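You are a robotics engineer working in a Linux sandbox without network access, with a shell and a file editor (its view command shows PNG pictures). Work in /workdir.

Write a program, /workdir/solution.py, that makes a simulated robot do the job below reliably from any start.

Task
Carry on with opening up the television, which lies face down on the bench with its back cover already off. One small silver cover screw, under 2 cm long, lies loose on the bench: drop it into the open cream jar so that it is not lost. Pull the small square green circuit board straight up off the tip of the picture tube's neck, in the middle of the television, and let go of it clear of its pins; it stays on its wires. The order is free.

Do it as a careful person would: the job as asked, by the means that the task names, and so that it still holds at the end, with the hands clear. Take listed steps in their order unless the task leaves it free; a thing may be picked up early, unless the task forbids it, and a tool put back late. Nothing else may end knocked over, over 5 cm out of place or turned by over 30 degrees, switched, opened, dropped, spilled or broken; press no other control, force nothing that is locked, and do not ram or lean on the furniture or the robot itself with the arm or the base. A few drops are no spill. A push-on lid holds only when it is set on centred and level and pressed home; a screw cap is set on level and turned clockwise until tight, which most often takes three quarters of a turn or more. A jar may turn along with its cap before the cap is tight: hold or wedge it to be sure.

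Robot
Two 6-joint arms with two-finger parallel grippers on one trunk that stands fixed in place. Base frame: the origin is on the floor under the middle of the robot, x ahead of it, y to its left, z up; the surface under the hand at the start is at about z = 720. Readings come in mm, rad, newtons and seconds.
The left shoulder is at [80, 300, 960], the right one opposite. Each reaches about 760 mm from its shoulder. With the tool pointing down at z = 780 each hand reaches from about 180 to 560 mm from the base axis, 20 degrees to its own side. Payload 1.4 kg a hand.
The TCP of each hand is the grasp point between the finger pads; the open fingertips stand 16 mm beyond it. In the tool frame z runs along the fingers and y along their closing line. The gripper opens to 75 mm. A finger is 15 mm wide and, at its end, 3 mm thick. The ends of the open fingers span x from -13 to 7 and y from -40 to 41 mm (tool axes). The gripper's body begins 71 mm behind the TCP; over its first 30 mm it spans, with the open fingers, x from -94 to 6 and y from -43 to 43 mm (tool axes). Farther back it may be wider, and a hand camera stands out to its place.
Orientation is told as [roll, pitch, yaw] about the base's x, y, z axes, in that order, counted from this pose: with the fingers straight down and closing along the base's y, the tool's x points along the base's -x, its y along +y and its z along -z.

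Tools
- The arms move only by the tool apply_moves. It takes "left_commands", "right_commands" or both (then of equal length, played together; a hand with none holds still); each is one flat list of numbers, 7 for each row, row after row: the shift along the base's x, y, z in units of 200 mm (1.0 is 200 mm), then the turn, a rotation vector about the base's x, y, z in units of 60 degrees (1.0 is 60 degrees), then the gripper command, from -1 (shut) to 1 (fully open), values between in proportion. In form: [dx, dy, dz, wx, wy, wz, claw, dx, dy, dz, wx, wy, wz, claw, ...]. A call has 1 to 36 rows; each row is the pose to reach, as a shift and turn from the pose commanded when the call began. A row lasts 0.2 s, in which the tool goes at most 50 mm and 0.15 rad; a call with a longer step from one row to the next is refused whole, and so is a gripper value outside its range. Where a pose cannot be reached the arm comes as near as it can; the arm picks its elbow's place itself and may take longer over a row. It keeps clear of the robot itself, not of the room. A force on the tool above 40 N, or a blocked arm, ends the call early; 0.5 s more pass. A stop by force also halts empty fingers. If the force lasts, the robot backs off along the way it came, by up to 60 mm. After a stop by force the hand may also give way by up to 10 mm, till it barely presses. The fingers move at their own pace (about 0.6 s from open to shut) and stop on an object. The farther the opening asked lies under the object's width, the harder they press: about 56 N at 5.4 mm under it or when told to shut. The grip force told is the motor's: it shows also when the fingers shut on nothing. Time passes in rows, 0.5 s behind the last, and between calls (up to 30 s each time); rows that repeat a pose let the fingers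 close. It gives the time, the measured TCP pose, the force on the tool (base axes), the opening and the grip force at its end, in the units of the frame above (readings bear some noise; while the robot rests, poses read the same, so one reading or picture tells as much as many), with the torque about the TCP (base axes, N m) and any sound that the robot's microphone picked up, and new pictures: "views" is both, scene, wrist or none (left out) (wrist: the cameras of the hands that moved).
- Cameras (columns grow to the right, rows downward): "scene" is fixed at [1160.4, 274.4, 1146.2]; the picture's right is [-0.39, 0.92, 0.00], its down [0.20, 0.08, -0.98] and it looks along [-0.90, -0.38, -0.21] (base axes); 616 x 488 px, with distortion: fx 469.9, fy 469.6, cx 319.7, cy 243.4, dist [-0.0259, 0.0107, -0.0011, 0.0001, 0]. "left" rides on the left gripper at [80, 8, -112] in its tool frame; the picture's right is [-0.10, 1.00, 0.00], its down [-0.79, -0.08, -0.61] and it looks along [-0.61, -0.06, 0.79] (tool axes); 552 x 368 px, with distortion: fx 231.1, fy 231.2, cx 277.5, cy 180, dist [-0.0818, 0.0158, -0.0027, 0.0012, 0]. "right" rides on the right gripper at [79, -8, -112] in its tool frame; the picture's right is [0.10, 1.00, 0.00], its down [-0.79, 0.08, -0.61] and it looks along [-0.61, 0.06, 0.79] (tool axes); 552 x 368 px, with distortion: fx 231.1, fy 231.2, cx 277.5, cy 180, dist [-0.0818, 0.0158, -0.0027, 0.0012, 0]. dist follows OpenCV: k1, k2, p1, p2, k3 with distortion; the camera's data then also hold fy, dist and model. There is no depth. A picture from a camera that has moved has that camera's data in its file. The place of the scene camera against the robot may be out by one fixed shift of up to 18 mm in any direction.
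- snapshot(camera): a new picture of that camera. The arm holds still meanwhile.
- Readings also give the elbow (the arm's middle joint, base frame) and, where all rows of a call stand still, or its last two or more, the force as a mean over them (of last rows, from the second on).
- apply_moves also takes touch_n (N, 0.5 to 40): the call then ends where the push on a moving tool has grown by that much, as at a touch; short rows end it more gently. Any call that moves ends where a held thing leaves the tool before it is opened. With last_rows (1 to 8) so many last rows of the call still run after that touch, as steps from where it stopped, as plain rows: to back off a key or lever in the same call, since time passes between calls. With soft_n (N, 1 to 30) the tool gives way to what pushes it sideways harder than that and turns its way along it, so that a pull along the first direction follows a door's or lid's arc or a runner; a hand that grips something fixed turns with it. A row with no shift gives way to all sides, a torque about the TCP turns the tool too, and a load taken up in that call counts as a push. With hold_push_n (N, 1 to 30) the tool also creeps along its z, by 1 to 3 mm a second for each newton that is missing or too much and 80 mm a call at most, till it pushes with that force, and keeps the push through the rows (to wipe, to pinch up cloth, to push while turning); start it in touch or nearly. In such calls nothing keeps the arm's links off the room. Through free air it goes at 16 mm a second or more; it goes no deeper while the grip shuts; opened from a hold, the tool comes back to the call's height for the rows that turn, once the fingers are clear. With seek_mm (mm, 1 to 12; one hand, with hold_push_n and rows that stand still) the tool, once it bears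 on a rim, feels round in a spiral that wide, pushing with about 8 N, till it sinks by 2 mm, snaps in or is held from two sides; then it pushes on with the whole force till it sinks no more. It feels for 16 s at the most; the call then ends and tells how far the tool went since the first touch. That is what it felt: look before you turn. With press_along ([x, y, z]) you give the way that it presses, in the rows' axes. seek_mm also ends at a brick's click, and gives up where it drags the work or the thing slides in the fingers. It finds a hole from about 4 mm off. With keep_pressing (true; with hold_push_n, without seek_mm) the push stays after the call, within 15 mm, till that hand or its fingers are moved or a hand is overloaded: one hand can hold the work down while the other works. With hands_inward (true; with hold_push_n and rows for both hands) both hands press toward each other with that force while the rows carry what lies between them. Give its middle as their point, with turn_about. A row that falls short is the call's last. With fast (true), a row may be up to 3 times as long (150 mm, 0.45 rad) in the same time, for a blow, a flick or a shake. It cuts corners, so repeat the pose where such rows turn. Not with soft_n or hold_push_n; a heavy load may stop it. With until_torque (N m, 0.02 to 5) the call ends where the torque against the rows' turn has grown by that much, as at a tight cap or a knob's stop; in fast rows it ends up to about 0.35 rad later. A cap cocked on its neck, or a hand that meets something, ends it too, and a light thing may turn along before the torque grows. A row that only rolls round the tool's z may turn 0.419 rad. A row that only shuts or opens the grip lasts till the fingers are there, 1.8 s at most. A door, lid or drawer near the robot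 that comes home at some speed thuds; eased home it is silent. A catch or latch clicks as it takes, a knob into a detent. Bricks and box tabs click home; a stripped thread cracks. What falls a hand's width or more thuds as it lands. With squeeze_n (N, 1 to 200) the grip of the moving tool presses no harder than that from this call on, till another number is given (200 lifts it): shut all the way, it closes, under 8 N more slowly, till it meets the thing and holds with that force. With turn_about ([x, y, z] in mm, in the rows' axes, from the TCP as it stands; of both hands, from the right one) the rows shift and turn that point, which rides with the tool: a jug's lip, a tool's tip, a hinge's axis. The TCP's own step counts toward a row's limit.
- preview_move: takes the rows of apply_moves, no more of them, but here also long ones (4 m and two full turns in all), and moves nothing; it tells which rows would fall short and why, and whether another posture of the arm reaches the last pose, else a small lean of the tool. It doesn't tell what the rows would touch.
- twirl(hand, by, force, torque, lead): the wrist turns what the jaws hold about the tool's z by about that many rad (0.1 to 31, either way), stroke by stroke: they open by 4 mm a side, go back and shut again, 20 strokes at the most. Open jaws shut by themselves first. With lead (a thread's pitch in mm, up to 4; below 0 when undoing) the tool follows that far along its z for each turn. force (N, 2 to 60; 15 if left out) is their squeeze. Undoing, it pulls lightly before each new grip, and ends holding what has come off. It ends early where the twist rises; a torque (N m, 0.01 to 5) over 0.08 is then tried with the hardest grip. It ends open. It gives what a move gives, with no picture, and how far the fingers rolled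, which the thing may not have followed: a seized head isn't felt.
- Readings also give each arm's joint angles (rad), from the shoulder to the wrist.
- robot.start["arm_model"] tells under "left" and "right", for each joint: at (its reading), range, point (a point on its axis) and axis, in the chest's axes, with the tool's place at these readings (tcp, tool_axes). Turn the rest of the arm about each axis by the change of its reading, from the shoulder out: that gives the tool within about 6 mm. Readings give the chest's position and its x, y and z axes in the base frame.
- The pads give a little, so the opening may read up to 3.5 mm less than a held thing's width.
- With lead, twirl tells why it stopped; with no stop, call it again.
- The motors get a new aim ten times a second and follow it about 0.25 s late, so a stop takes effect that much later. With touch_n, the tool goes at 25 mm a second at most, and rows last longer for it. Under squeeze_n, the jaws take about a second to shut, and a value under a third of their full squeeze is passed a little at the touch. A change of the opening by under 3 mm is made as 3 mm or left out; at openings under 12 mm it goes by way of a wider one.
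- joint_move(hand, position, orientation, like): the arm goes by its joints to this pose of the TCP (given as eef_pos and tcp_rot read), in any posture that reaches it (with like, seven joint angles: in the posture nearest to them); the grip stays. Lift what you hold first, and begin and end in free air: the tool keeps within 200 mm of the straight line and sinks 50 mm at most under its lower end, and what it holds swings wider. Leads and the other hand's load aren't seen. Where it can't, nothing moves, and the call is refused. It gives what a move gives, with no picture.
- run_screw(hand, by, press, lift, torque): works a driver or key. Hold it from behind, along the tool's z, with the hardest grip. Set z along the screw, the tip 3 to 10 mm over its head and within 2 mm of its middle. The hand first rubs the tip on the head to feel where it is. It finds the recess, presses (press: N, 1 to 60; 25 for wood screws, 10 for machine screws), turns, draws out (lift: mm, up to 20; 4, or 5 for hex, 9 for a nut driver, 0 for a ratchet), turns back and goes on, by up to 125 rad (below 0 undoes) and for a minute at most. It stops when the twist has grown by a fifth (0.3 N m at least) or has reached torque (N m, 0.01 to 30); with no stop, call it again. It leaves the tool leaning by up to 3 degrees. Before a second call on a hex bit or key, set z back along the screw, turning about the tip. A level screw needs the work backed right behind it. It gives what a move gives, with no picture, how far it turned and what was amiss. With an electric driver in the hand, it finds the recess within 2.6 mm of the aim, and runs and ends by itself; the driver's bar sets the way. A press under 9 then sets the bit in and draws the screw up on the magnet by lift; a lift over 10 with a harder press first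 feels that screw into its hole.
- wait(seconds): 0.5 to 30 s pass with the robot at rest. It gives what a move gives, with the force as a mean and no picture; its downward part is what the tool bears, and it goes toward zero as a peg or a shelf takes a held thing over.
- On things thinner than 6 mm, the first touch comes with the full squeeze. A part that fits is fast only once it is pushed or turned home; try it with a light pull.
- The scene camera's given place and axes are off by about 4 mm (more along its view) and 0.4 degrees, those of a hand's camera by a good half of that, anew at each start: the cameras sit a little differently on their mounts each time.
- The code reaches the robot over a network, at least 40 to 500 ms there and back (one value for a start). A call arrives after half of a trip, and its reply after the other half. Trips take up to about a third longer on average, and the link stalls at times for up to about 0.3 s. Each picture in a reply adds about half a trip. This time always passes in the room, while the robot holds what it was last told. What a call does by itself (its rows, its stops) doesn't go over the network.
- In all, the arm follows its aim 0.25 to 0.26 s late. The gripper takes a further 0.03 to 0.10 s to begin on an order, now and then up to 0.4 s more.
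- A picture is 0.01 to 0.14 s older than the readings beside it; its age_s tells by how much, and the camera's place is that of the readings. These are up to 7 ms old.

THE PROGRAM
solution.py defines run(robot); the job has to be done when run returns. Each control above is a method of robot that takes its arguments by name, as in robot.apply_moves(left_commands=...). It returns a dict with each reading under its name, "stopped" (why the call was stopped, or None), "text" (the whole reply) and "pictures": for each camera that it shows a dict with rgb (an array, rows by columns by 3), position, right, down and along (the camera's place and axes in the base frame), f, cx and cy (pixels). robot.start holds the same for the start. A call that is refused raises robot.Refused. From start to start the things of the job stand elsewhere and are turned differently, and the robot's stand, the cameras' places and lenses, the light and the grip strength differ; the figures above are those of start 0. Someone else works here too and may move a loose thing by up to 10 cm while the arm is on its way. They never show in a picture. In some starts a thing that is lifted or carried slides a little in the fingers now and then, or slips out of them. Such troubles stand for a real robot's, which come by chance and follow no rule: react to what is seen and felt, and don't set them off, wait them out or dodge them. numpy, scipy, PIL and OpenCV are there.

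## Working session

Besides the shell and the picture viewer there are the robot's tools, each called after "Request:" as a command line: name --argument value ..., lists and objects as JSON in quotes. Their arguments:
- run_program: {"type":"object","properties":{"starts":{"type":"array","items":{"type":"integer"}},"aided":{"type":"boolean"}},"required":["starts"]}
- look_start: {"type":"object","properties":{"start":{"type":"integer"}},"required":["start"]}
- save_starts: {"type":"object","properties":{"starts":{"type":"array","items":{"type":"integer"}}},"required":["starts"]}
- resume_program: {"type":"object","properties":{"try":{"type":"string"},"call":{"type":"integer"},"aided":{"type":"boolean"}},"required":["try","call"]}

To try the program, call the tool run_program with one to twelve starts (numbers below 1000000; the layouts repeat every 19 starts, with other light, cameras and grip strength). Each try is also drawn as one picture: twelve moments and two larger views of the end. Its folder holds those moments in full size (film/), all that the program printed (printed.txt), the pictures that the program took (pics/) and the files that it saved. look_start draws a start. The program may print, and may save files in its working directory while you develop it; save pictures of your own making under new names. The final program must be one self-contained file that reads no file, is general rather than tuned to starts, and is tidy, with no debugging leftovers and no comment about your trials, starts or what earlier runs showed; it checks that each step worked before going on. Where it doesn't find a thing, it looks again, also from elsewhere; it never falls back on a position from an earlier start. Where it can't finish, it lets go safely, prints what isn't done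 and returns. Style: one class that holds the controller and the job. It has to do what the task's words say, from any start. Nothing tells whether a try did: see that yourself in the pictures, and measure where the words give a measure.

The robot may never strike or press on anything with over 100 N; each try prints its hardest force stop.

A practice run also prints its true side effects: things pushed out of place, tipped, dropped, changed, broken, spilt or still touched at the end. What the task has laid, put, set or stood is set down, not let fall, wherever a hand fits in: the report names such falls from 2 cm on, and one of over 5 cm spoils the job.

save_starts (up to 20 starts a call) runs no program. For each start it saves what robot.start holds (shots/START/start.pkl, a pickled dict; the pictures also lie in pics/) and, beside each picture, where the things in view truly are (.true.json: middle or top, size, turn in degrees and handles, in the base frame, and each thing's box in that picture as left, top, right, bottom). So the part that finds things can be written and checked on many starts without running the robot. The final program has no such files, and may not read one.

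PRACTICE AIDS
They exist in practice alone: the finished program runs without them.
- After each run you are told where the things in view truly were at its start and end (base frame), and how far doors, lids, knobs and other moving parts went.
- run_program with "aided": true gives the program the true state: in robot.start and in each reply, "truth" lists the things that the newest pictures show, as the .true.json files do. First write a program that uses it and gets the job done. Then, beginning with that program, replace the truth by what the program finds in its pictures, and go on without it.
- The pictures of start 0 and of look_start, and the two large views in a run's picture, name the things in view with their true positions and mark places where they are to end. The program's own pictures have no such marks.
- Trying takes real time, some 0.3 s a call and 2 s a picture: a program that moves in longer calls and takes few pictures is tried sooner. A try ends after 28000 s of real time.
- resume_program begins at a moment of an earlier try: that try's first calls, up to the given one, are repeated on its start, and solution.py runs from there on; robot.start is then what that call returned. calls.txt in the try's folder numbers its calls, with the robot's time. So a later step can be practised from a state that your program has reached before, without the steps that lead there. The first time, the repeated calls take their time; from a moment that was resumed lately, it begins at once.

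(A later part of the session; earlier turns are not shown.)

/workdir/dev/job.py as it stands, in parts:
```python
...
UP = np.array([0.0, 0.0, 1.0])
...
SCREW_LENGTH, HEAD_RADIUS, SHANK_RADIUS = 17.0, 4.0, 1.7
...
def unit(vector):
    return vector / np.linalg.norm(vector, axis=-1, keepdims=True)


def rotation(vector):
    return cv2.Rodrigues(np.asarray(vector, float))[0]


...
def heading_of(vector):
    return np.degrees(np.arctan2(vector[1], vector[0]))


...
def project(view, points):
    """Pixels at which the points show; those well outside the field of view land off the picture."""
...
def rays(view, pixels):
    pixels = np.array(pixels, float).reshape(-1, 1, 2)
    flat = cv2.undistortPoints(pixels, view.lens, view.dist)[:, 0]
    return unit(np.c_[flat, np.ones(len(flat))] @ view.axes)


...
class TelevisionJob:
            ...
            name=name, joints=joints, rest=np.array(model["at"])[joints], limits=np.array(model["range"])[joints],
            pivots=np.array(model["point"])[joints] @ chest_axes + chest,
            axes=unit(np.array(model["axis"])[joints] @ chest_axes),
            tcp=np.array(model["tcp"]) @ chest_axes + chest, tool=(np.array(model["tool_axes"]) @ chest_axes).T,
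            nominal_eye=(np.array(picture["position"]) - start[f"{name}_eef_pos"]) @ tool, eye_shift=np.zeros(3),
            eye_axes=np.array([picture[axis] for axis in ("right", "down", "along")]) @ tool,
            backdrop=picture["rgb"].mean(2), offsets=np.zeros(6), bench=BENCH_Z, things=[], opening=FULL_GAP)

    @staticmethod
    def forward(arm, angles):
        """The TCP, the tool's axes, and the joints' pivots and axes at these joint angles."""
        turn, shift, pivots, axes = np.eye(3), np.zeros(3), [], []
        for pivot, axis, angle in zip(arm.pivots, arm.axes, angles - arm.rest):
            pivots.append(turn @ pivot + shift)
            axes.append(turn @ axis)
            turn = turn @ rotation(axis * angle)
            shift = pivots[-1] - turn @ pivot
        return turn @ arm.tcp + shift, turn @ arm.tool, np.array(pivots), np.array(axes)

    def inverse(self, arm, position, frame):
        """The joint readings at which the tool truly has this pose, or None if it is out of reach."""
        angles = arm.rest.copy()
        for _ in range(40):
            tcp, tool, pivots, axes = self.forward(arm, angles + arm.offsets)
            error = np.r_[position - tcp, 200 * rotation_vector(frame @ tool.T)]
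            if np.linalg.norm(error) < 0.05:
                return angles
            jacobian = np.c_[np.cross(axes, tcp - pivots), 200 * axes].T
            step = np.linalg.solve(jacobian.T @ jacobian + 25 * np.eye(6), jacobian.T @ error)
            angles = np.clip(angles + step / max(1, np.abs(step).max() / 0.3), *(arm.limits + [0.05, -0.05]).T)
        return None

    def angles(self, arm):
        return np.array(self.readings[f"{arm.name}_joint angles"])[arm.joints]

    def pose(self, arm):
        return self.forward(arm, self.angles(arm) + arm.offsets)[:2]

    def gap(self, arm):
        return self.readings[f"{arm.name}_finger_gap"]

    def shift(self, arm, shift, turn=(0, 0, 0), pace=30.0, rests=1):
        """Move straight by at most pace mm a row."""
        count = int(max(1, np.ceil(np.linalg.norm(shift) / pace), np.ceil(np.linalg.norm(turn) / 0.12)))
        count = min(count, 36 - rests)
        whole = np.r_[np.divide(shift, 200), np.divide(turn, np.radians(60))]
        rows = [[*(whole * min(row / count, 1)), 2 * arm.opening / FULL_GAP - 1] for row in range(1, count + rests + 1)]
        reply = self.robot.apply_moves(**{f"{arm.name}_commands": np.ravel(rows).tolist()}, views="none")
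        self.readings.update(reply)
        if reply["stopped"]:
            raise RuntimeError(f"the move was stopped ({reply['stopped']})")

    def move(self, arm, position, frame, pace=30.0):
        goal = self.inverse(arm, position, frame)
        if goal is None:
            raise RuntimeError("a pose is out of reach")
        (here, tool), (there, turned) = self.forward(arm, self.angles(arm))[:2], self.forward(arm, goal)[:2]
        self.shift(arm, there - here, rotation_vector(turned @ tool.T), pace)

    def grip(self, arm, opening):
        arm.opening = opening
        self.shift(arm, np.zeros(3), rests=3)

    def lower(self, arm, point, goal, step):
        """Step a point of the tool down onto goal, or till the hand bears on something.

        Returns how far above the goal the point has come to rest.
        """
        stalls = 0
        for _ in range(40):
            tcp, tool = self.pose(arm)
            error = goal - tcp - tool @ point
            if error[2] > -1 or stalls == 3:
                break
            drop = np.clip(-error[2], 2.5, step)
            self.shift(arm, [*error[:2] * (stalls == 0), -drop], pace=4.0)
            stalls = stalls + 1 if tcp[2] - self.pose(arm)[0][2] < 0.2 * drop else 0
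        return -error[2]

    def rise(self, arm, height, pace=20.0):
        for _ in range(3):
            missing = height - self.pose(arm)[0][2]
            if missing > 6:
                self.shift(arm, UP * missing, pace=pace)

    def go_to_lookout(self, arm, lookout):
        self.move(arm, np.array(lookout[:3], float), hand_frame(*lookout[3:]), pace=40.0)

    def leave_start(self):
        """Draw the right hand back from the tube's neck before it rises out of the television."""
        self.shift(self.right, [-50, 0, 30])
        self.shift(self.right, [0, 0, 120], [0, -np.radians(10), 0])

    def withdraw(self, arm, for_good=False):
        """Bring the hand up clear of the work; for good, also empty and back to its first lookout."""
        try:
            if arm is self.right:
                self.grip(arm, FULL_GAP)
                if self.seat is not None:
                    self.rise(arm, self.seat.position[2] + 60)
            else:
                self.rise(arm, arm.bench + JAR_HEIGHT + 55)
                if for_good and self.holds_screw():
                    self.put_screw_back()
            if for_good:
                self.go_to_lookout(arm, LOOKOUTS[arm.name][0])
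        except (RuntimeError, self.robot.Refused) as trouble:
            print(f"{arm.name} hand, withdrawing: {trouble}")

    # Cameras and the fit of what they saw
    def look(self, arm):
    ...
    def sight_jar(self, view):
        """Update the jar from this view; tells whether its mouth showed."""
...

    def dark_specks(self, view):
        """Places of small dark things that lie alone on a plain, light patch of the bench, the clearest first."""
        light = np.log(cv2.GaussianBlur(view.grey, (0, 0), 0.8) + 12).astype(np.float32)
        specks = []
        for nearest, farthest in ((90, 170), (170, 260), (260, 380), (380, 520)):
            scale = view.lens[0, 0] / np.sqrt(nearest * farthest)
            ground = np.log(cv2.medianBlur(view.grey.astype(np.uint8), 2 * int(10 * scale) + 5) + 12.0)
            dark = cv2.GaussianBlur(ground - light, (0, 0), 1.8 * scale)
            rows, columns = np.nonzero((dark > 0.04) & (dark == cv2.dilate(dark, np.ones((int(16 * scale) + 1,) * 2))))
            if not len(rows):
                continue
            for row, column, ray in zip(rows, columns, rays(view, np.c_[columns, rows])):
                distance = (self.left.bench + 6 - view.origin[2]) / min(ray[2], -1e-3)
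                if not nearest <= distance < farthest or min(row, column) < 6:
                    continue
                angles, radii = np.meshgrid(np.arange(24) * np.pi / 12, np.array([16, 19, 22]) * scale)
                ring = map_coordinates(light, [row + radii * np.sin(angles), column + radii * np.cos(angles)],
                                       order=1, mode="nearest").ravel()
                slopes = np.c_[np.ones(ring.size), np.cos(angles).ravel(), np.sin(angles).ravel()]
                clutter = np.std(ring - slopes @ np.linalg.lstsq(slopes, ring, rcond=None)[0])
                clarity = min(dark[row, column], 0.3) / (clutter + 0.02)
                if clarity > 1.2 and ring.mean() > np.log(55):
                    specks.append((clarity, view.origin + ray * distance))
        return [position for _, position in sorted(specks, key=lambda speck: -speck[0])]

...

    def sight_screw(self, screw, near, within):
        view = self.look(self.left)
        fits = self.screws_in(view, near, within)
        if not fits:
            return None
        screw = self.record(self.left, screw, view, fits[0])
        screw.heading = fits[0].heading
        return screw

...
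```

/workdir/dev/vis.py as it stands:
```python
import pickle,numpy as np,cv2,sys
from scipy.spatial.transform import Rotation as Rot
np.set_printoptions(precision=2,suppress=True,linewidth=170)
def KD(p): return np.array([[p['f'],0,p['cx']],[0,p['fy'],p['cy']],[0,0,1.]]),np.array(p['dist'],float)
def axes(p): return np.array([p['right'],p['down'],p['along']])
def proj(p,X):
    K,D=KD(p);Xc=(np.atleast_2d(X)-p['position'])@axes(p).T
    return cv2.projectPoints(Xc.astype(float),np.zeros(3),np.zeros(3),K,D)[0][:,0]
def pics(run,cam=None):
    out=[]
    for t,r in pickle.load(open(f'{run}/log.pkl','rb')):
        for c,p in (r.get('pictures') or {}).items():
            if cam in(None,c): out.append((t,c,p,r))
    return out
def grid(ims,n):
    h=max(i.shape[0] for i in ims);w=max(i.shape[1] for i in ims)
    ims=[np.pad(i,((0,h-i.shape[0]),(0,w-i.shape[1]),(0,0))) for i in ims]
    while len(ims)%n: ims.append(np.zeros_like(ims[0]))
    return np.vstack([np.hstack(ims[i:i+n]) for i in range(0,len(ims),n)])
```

View /workdir/dev/a.png

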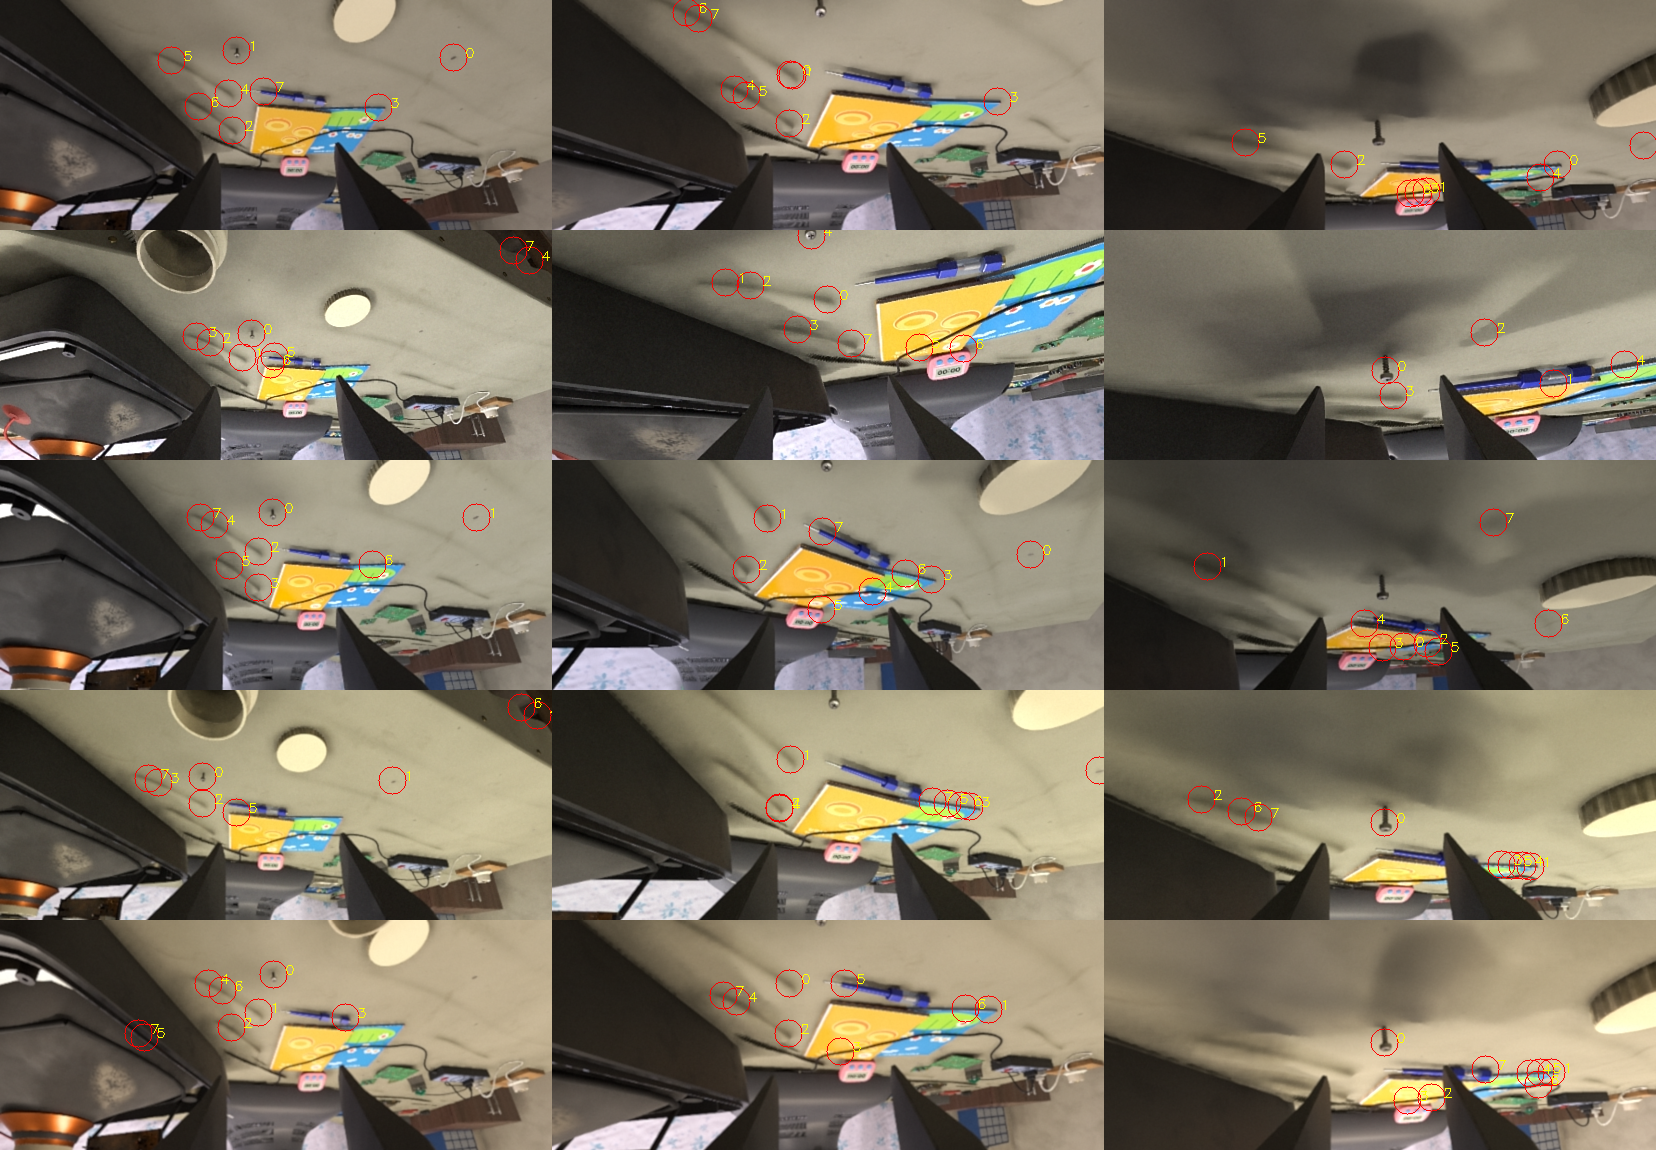

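```bash
cd /workdir/dev; python - <<'E'
import re
s=open('job.py').read()
a=s.index("    def dark_specks(self, view):");b=s.index("    def sight_screw(")
new='''    @staticmethod
    def shade(view, scale):
        """Log brightness against the surroundings, for things as small as the screw at scale pixels a mm."""
        ground = cv2.medianBlur(view.grey.astype(np.uint8), 2 * int(10 * scale) + 5)
        return np.log(view.grey + 12) - np.log(ground + 12.0)

    def dark_specks(self, view, distance):
        """Rays to the small dark things that would be screw-sized at this distance, with how plainly each shows."""
        scale = view.lens[0, 0] / distance
        shade = cv2.GaussianBlur(self.shade(view, scale), (0, 0), 0.7)
        dark = -cv2.GaussianBlur(shade, (0, 0), 1.5 * scale)
        rows, columns = np.nonzero((dark > 0.07) & (dark == cv2.dilate(dark, np.ones((int(24 * scale) + 1,) * 2))))
        angles, radii = np.meshgrid(np.arange(24) * np.pi / 12, np.array([17, 20, 23]) * scale)
        specks = []
        for row, column in zip(rows, columns):
            ring = [row + radii * np.sin(angles), column + radii * np.cos(angles)]
            clutter = np.abs(map_coordinates(shade, ring, order=1, mode="nearest")).mean()
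            specks.append((min(dark[row, column], 0.5) / (clutter + 0.02), rays(view, (column, row))[0]))
        return specks

    def fit_screw(self, view, place):
        """Fit the picture of a screw, standing on its tip or lying, to what shows at this place."""
        distance, ray = np.linalg.norm(place - view.origin), unit(place - view.origin)
        scale, middle = view.lens[0, 0] / distance, project(view, place)[0]
        rows, columns = np.nonzero(np.hypot(*(np.indices(view.grey.shape).T - middle[::-1]).T) < 17 * scale + 3)
        shade = self.shade(view, scale)[rows, columns]
        downward = unit(ray * ray[2] - UP)
        plane = np.array([downward, np.cross(ray, downward)])
        directions = rays(view, np.c_[columns, rows])
        flat = directions / (directions @ ray)[:, None] @ plane.T * distance
        ground = np.c_[np.ones(len(flat)), flat / 20]

        def axis(angle, lying):
            shown = np.array([np.cos(angle), np.sin(angle)]) @ plane
            return unit(shown - ray * shown[2] / ray[2]) if lying else UP

        def parts(p, lying):
            cosine = abs(axis(p[2], lying) @ ray)
            sine = np.sqrt(1 - cosine ** 2)
            along, across = ((flat - p[:2]) @ rotation(UP * p[2])[:2, :2] / np.exp(p[3])).T
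            along = along + SCREW_LENGTH / 2 * sine
            over_head, depth = along - 1.8 * sine, np.hypot(HEAD_RADIUS * cosine, 1.9 * sine)
            level = np.hypot(over_head / depth, across / HEAD_RADIUS) + 1e-6
            to_head = (level - 1) * level / (np.hypot(over_head / depth ** 2, across / HEAD_RADIUS ** 2) + 1e-6)
            to_shank = np.hypot(along - np.clip(along, 2 * sine, (SCREW_LENGTH - SHANK_RADIUS) * sine), across)
            head, shank = 0.5 - 0.5 * erf(np.array([to_head, to_shank - SHANK_RADIUS]) * scale / np.exp(p[4]) / 1.41)
            glint = np.exp(-2 * ((over_head + 1.3 * sine) / depth) ** 2 - (across / 3.1) ** 2)
            return np.c_[shank * (1 - head), head, head * over_head / depth, glint, ground]

        def misfit(p, lying):
            basis = parts(p, lying)
            return np.r_[shade - basis @ np.linalg.lstsq(basis, shade, rcond=None)[0],
                         0.5 * p[2] * (not lying), p[3], 0.1 * p[4]]

        weights = np.maximum(-shade * np.exp(-(flat ** 2).sum(1) / 300) - 0.1, 1e-9)
        centre = np.average(flat, axis=0, weights=weights)
        longest = np.radians(heading_of(np.linalg.eigh(np.cov(flat.T, aweights=weights))[1][:, 1]))
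        fits = [(least_squares(misfit, [*centre, angle, 0, 0], args=(lying,), x_scale=[1, 1, 0.1, 0.1, 0.3],
                               max_nfev=20, ftol=1e-4), lying)
                for angle, lying in ((0, False), (longest, True), (longest + np.pi, True))]
        fit, lying = min(fits, key=lambda pair: pair[0].cost)
        basis = parts(fit.x, lying)
        tones = np.linalg.lstsq(basis, shade, rcond=None)[0]
        drawn = basis[:, :4] @ tones[:4]
        close = np.linalg.norm(flat - fit.x[:2], axis=1) < 11
        size = np.exp(fit.x[3])
        return SimpleNamespace(position=view.origin + (ray * distance + fit.x[:2] @ plane) / size, size=size,
                               place=place + fit.x[:2] @ plane, up=None, doubt=0.12, blur=np.exp(fit.x[4]),
                               match=1 - np.sum(fit.fun[:-3][close] ** 2) / np.sum(drawn[close] ** 2), tones=tones[:4],
                               heading=heading_of(axis(fit.x[2], True)) if lying else None, depth=-drawn.min(),
                               height=3.0 if lying else SCREW_LENGTH / 2, costs=np.array([f[0].cost/fit.cost for f in fits]))

    def best_screws(self, view, specks):
        """The fits that look like the screw among the plainest (clarity, place) specks, the best first."""
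        fits = [self.fit_screw(view, place) for _, place in sorted(specks, key=lambda speck: -speck[0])[:4]]
        return fits

    def screws_on_bench(self, view):
        specks = []
        for nearest, farthest in ((120, 190), (190, 270), (270, 380), (380, 520)):
            for clarity, ray in self.dark_specks(view, np.sqrt(nearest * farthest)):
                distance = (self.left.bench + 6 - view.origin[2]) / min(ray[2], -1e-3)
                place = view.origin + ray * distance
                if nearest <= distance < farthest and clarity > 2 and np.linalg.norm((place - self.left.pivots[0])[:2]) < 800:
                    specks.append((clarity, place))
        self.dbg=sorted([round(s[0],1) for s in specks])[::-1][:5]
        return self.best_screws(view, specks)

    def screws_near(self, view, place, within):
        distance = np.linalg.norm(place - view.origin)
        specks = [(clarity, view.origin + ray * distance) for clarity, ray in self.dark_specks(view, distance)]
        return self.best_screws(view, [speck for speck in specks if np.linalg.norm(speck[1] - place) < within])

'''
open('job.py','w').write(s[:a]+new+s[b:])
E
cat > t3.py <<'E'
from vis import pics,grid
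import numpy as np,time,sys
from job import *
np.set_printoptions(precision=2,suppress=True,linewidth=170)
class Fake:
    Refused=KeyError
    def snapshot(s,camera): return {'pictures':{camera:s.p}}
fmt=lambda k,T:'[%3d m%.2f s%.2f b%.1f d%.2f %s]'%(np.linalg.norm(k.place-T),k.match,k.size,k.blur,k.depth,'S' if k.heading is None else 'L%.2f'%k.costs[0])
for st in [1,2,4,5,7,9,12,14,15,17]:
    L=pics(f'../runs/004_start{st}','left');F=Fake();F.start=pics(f'../runs/004_start{st}')[0][3];J=TelevisionJob(F)
    T={x['name']:np.array(x.get('centre',0)) for r in L for x in r[3]['truth']}['cover screw']
    print('==',st)
    for t,c,p,r in L[1:3]+L[4:7]:
        F.p=p;J.readings.update(r);v=J.look(J.left);J.sight_jar(v)
        f=J.screws_on_bench(v) if t=='survey' else J.screws_near(v,T,30)
        print(' ',t,*[fmt(k,T) for k in f],J.dbg if t=='survey' else '')
E
python t3.py | sed 's/np.float64//g'
```

```text
== 1
  survey [ 16 m0.93 s0.86 b1.4 d0.64 L1.07] [301 m0.94 s0.77 b0.5 d0.56 L1.40] [408 m0.63 s0.84 b0.3 d0.38 L1.16] [201 m0.85 s1.08 b0.8 d0.44 L1.19] [(18.2), (14.6), (5.9), (5.6), (5.4)]
  survey [  8 m0.87 s0.75 b1.0 d0.89 S] [326 m0.97 s0.92 b0.5 d0.40 S] [283 m0.84 s1.70 b0.4 d0.59 L1.69] [232 m0.91 s1.42 b0.1 d0.59 L1.25] [(19.5), (10.4), (7.3), (6.3), (5.5)]
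  screw [  4 m0.71 s0.81 b1.0 d0.95 L1.00] 
  screw [  5 m0.77 s1.04 b1.2 d0.82 S] 
  screw [  3 m0.90 s0.92 b0.9 d1.17 S] [ 30 m0.80 s1.44 b1.5 d1.32 L1.87] 
== 2
  survey [417 m0.93 s0.84 b0.5 d0.65 S] [243 m0.92 s0.91 b0.7 d0.56 S] [168 m0.93 s2.21 b0.3 d0.59 L1.64] [271 m0.49 s1.18 b0.7 d0.44 L1.09] [(14.4), (6.8), (5.7), (5.5), (5.3)]
  survey [  6 m0.96 s0.99 b1.1 d0.45 S] [294 m0.93 s0.93 b0.5 d0.40 L1.09] [332 m0.87 s0.92 b1.0 d0.57 L1.07] [202 m0.73 s1.29 b1.2 d0.30 L1.55] [(13.0), (13.0), (7.8), (4.9), (4.8)]
  screw [  1 m0.87 s0.88 b1.7 d0.56 S] 
  screw [  0 m0.81 s1.25 b1.4 d0.37 S] 
  screw [  1 m0.73 s1.18 b1.3 d0.41 S] 
== 4
  survey [296 m0.96 s0.83 b0.6 d0.99 S] [235 m0.90 s0.67 b0.7 d0.98 L1.13] [264 m0.93 s0.65 b0.5 d0.89 L1.21] [227 m0.90 s0.88 b0.8 d1.04 S] [(19.2), (17.0), (16.8), (7.9), (7.2)]
  survey [  2 m0.96 s0.82 b0.9 d0.90 S] [291 m0.81 s0.68 b0.4 d0.77 L1.09] [396 m0.86 s0.72 b0.4 d0.73 L1.74] [432 m0.87 s1.37 b0.2 d0.68 S] [(18.3), (18.1), (16.4), (8.6), (6.6)]
  screw [  4 m0.77 s0.80 b1.5 d0.86 S] 
  screw [  3 m0.85 s0.93 b1.4 d0.91 S] [ 27 m0.82 s1.04 b6.2 d0.08 L1.27] 
  screw [  2 m0.85 s0.99 b1.0 d0.89 S] [ 18 m0.85 s1.17 b5.0 d0.15 S] 
== 5
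  survey [234 m0.92 s0.55 b1.0 d1.47 L1.00] [293 m0.96 s0.73 b0.5 d1.17 L1.04] [223 m0.88 s0.88 b0.4 d1.10 S] [259 m0.80 s0.80 b1.2 d0.95 S] [(15.8), (15.5), (6.5), (6.4), (5.5)]
  survey [289 m0.70 s0.77 b0.6 d0.66 L1.00] [  9 m0.93 s0.85 b0.7 d0.70 S] [391 m0.85 s0.75 b0.2 d0.60 S] [417 m0.84 s1.13 b0.2 d0.70 S] [(15.9), (14.4), (14.0), (7.2), (6.4)]
  screw [ 10 m0.15 s0.71 b1.4 d0.77 S] 
  screw [ 11 m0.68 s1.01 b1.2 d0.81 S] 
  screw [ 10 m0.77 s0.91 b0.7 d0.94 S] 
== 7
  survey [  7 m0.96 s0.94 b0.6 d0.74 S] [296 m0.94 s0.77 b0.5 d0.64 L1.02] [227 m0.80 s0.86 b0.8 d0.59 S] [362 m-0.01 s0.90 b0.3 d0.36 L1.04] [(15.5), (14.7), (7.2), (5.5), (5.5)]
  survey [  5 m0.94 s0.81 b0.9 d1.00 S] [323 m0.96 s0.94 b0.4 d0.33 S] [271 m0.91 s1.48 b0.1 d0.49 L1.21] [ 75 m0.93 s1.25 b2.0 d0.34 L1.83] [(17.9), (8.3), (6.4), (6.2), (6.0)]
  screw [  5 m0.44 s1.15 b1.6 d1.04 L1.27] 
  screw [  4 m0.83 s0.86 b1.6 d0.89 S] 
  screw [  4 m0.85 s0.89 b0.9 d1.08 S] [ 25 m0.66 s2.00 b0.7 d0.99 L1.15] 
== 9
  survey [302 m0.85 s0.89 b0.3 d0.95 S] [  3 m0.94 s0.73 b0.8 d0.99 L1.01] [221 m0.84 s0.73 b0.9 d1.07 S] [225 m0.89 s0.80 b0.5 d0.31 S] [(18.8), (18.0), (9.8), (8.5), (6.9)]
  survey [  3 m0.92 s0.83 b0.8 d0.71 L1.01] [400 m0.85 s0.75 b0.1 d0.51 S] [330 m0.85 s0.70 b0.5 d0.40 L2.19] [239 m0.84 s1.57 b0.0 d0.74 L1.53] [(16.8), (16.6), (10.6), (6.4), (5.3)]
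  screw [  5 m0.56 s0.78 b1.8 d0.82 S] 
  screw [  5 m0.73 s1.03 b0.6 d0.73 L1.01] 
  screw [  4 m0.76 s0.99 b0.8 d0.99 S] [ 14 m-0.04 s1.47 b1.3 d0.49 L1.05] 
== 12
  survey [289 m0.96 s0.78 b0.5 d1.25 S] [237 m0.80 s0.75 b1.0 d1.08 S] [264 m0.67 s0.85 b0.9 d1.10 L1.18] [235 m0.88 s0.83 b0.7 d1.07 S] [(15.0), (14.1), (6.9), (4.6), (4.6)]
  survey [ 11 m0.93 s0.80 b0.7 d1.08 S] [387 m0.90 s0.75 b0.3 d0.67 S] [285 m0.80 s0.68 b0.4 d0.80 L1.15] [434 m0.76 s0.89 b0.4 d0.79 L1.16] [(15.9), (14.7), (14.5), (8.1), (5.7)]
  screw [  2 m0.49 s0.97 b1.3 d0.57 L1.01] 
  screw [  1 m0.68 s1.12 b1.2 d0.58 S] 
  screw [  0 m0.81 s0.98 b0.9 d0.86 S] [ 29 m1.00 s0.70 b703.4 d4.24 S] 
== 14
  survey [292 m0.85 s0.88 b0.8 d0.50 S] [482 m0.83 s0.86 b1.1 d0.47 L1.11] [233 m0.81 s0.85 b1.0 d0.60 S] [227 m0.94 s0.91 b0.5 d0.71 S] [(10.7), (8.8), (8.2), (8.2), (7.9)]
  survey [ 16 m0.96 s0.99 b0.7 d0.69 S] [397 m0.84 s0.82 b0.5 d0.60 L1.28] [470 m0.80 s0.86 b0.4 d0.74 L1.24] [319 m0.82 s0.95 b1.0 d0.22 L2.76] [(16.6), (16.2), (8.0), (6.3), (4.7)]
  screw [ 16 m0.79 s1.01 b0.7 d0.85 S] 
  screw [ 15 m0.82 s1.05 b1.2 d0.79 S] 
  screw [ 15 m0.90 s0.92 b1.0 d1.02 S] [ 13 m0.87 s0.95 b9.6 d0.13 L1.23] 
== 15
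  survey [ 11 m0.97 s0.97 b0.9 d0.56 S] [303 m0.95 s0.87 b0.5 d0.42 L1.00] [215 m0.85 s0.87 b0.9 d0.52 S] [185 m0.81 s1.07 b1.2 d0.31 L1.72] [(15.1), (11.0), (8.7), (4.8), (4.7)]
  survey [ 16 m0.93 s0.80 b1.2 d0.81 S] [142 m0.15 s0.77 b2.8 d0.49 S] [164 m0.91 s0.95 b0.7 d0.30 L1.01] [ 88 m0.94 s1.16 b1.6 d0.25 L1.51] [(19.6), (5.9), (5.4), (5.3), (4.2)]
  screw [ 21 m0.50 s0.83 b0.8 d0.41 S] 
  screw [ 14 m0.82 s1.05 b1.3 d0.67 S] [ 21 m0.87 s0.95 b9.3 d0.13 L1.82] 
  screw [ 13 m0.91 s0.85 b1.2 d0.99 S] [ 25 m0.87 s1.39 b4.3 d0.19 L1.16] 
== 17
  survey [400 m0.87 s0.84 b0.6 d0.90 S] [290 m0.87 s0.87 b0.5 d0.47 L1.10] [225 m0.91 s0.93 b0.7 d0.76 S] [233 m0.65 s0.89 b0.8 d0.42 S] [(14.7), (10.6), (8.0), (8.0), (6.6)]
  survey [  9 m0.96 s0.96 b0.7 d0.61 L1.09] [ 92 m0.93 s1.13 b2.2 d0.37 L1.59] [156 m0.84 s2.08 b0.5 d0.61 L1.41] [362 m0.88 s1.38 b0.3 d0.48 S] [(14.7), (6.3), (5.0), (4.8), (4.8)]
  screw [ 10 m0.80 s0.82 b1.4 d0.85 S] 
  screw [ 11 m0.74 s1.02 b1.3 d0.76 S] 
  screw [ 17 m0.65 s1.74 b19.2 d1.14 L1.42] [ 27 m0.73 s1.42 b1.0 d1.08 L1.35] 
```

```bash
cd /workdir/dev; cat > t4.py <<'E'
from vis import pics,grid
import numpy as np,time,sys
from job import *
class Fake:
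    Refused=KeyError
    def snapshot(s,camera): return {'pictures':{camera:s.p}}
ims=[]
def crop(v,pl,txt=''):
    q=project(v,pl)[0];w=int(v.lens[0,0]/np.linalg.norm(pl-v.origin)*22)
    im=cv2.resize(cv2.getRectSubPix(np.ascontiguousarray(v.rgb[...,::-1]),(2*w,2*w),tuple(map(float,q))),(150,150),interpolation=cv2.INTER_CUBIC)
    cv2.putText(im,txt,(2,12),0,.4,(0,255,255),1);return im
for st in [1,2,4,5,9,12,14,17]:
    L=pics(f'../runs/004_start{st}','left');F=Fake();F.start=pics(f'../runs/004_start{st}')[0][3];J=TelevisionJob(F)
    T={x['name']:np.array(x.get('centre',0)) for r in L for x in r[3]['truth']}['cover screw']
    for i,(t,c,p,r) in enumerate(L[1:3]+L[4:7]):
        F.p=p;J.readings.update(r);v=J.look(J.left);J.sight_jar(v)
        if t=='survey':
            f=[k for k in J.screws_on_bench(v) if np.linalg.norm(k.place-T)>30]
            ims+=[crop(v,T,'true %d'%np.linalg.norm(T-v.origin))]+[crop(v,k.place,'%d,%d'%tuple((k.place-T)[:2])) for k in f[:3]]
        else: ims.append(crop(v,J.screws_near(v,T,30)[0].place))
cv2.imwrite('a.png',grid(ims,11))
E
python t4.py
```

```text
(no output)
```

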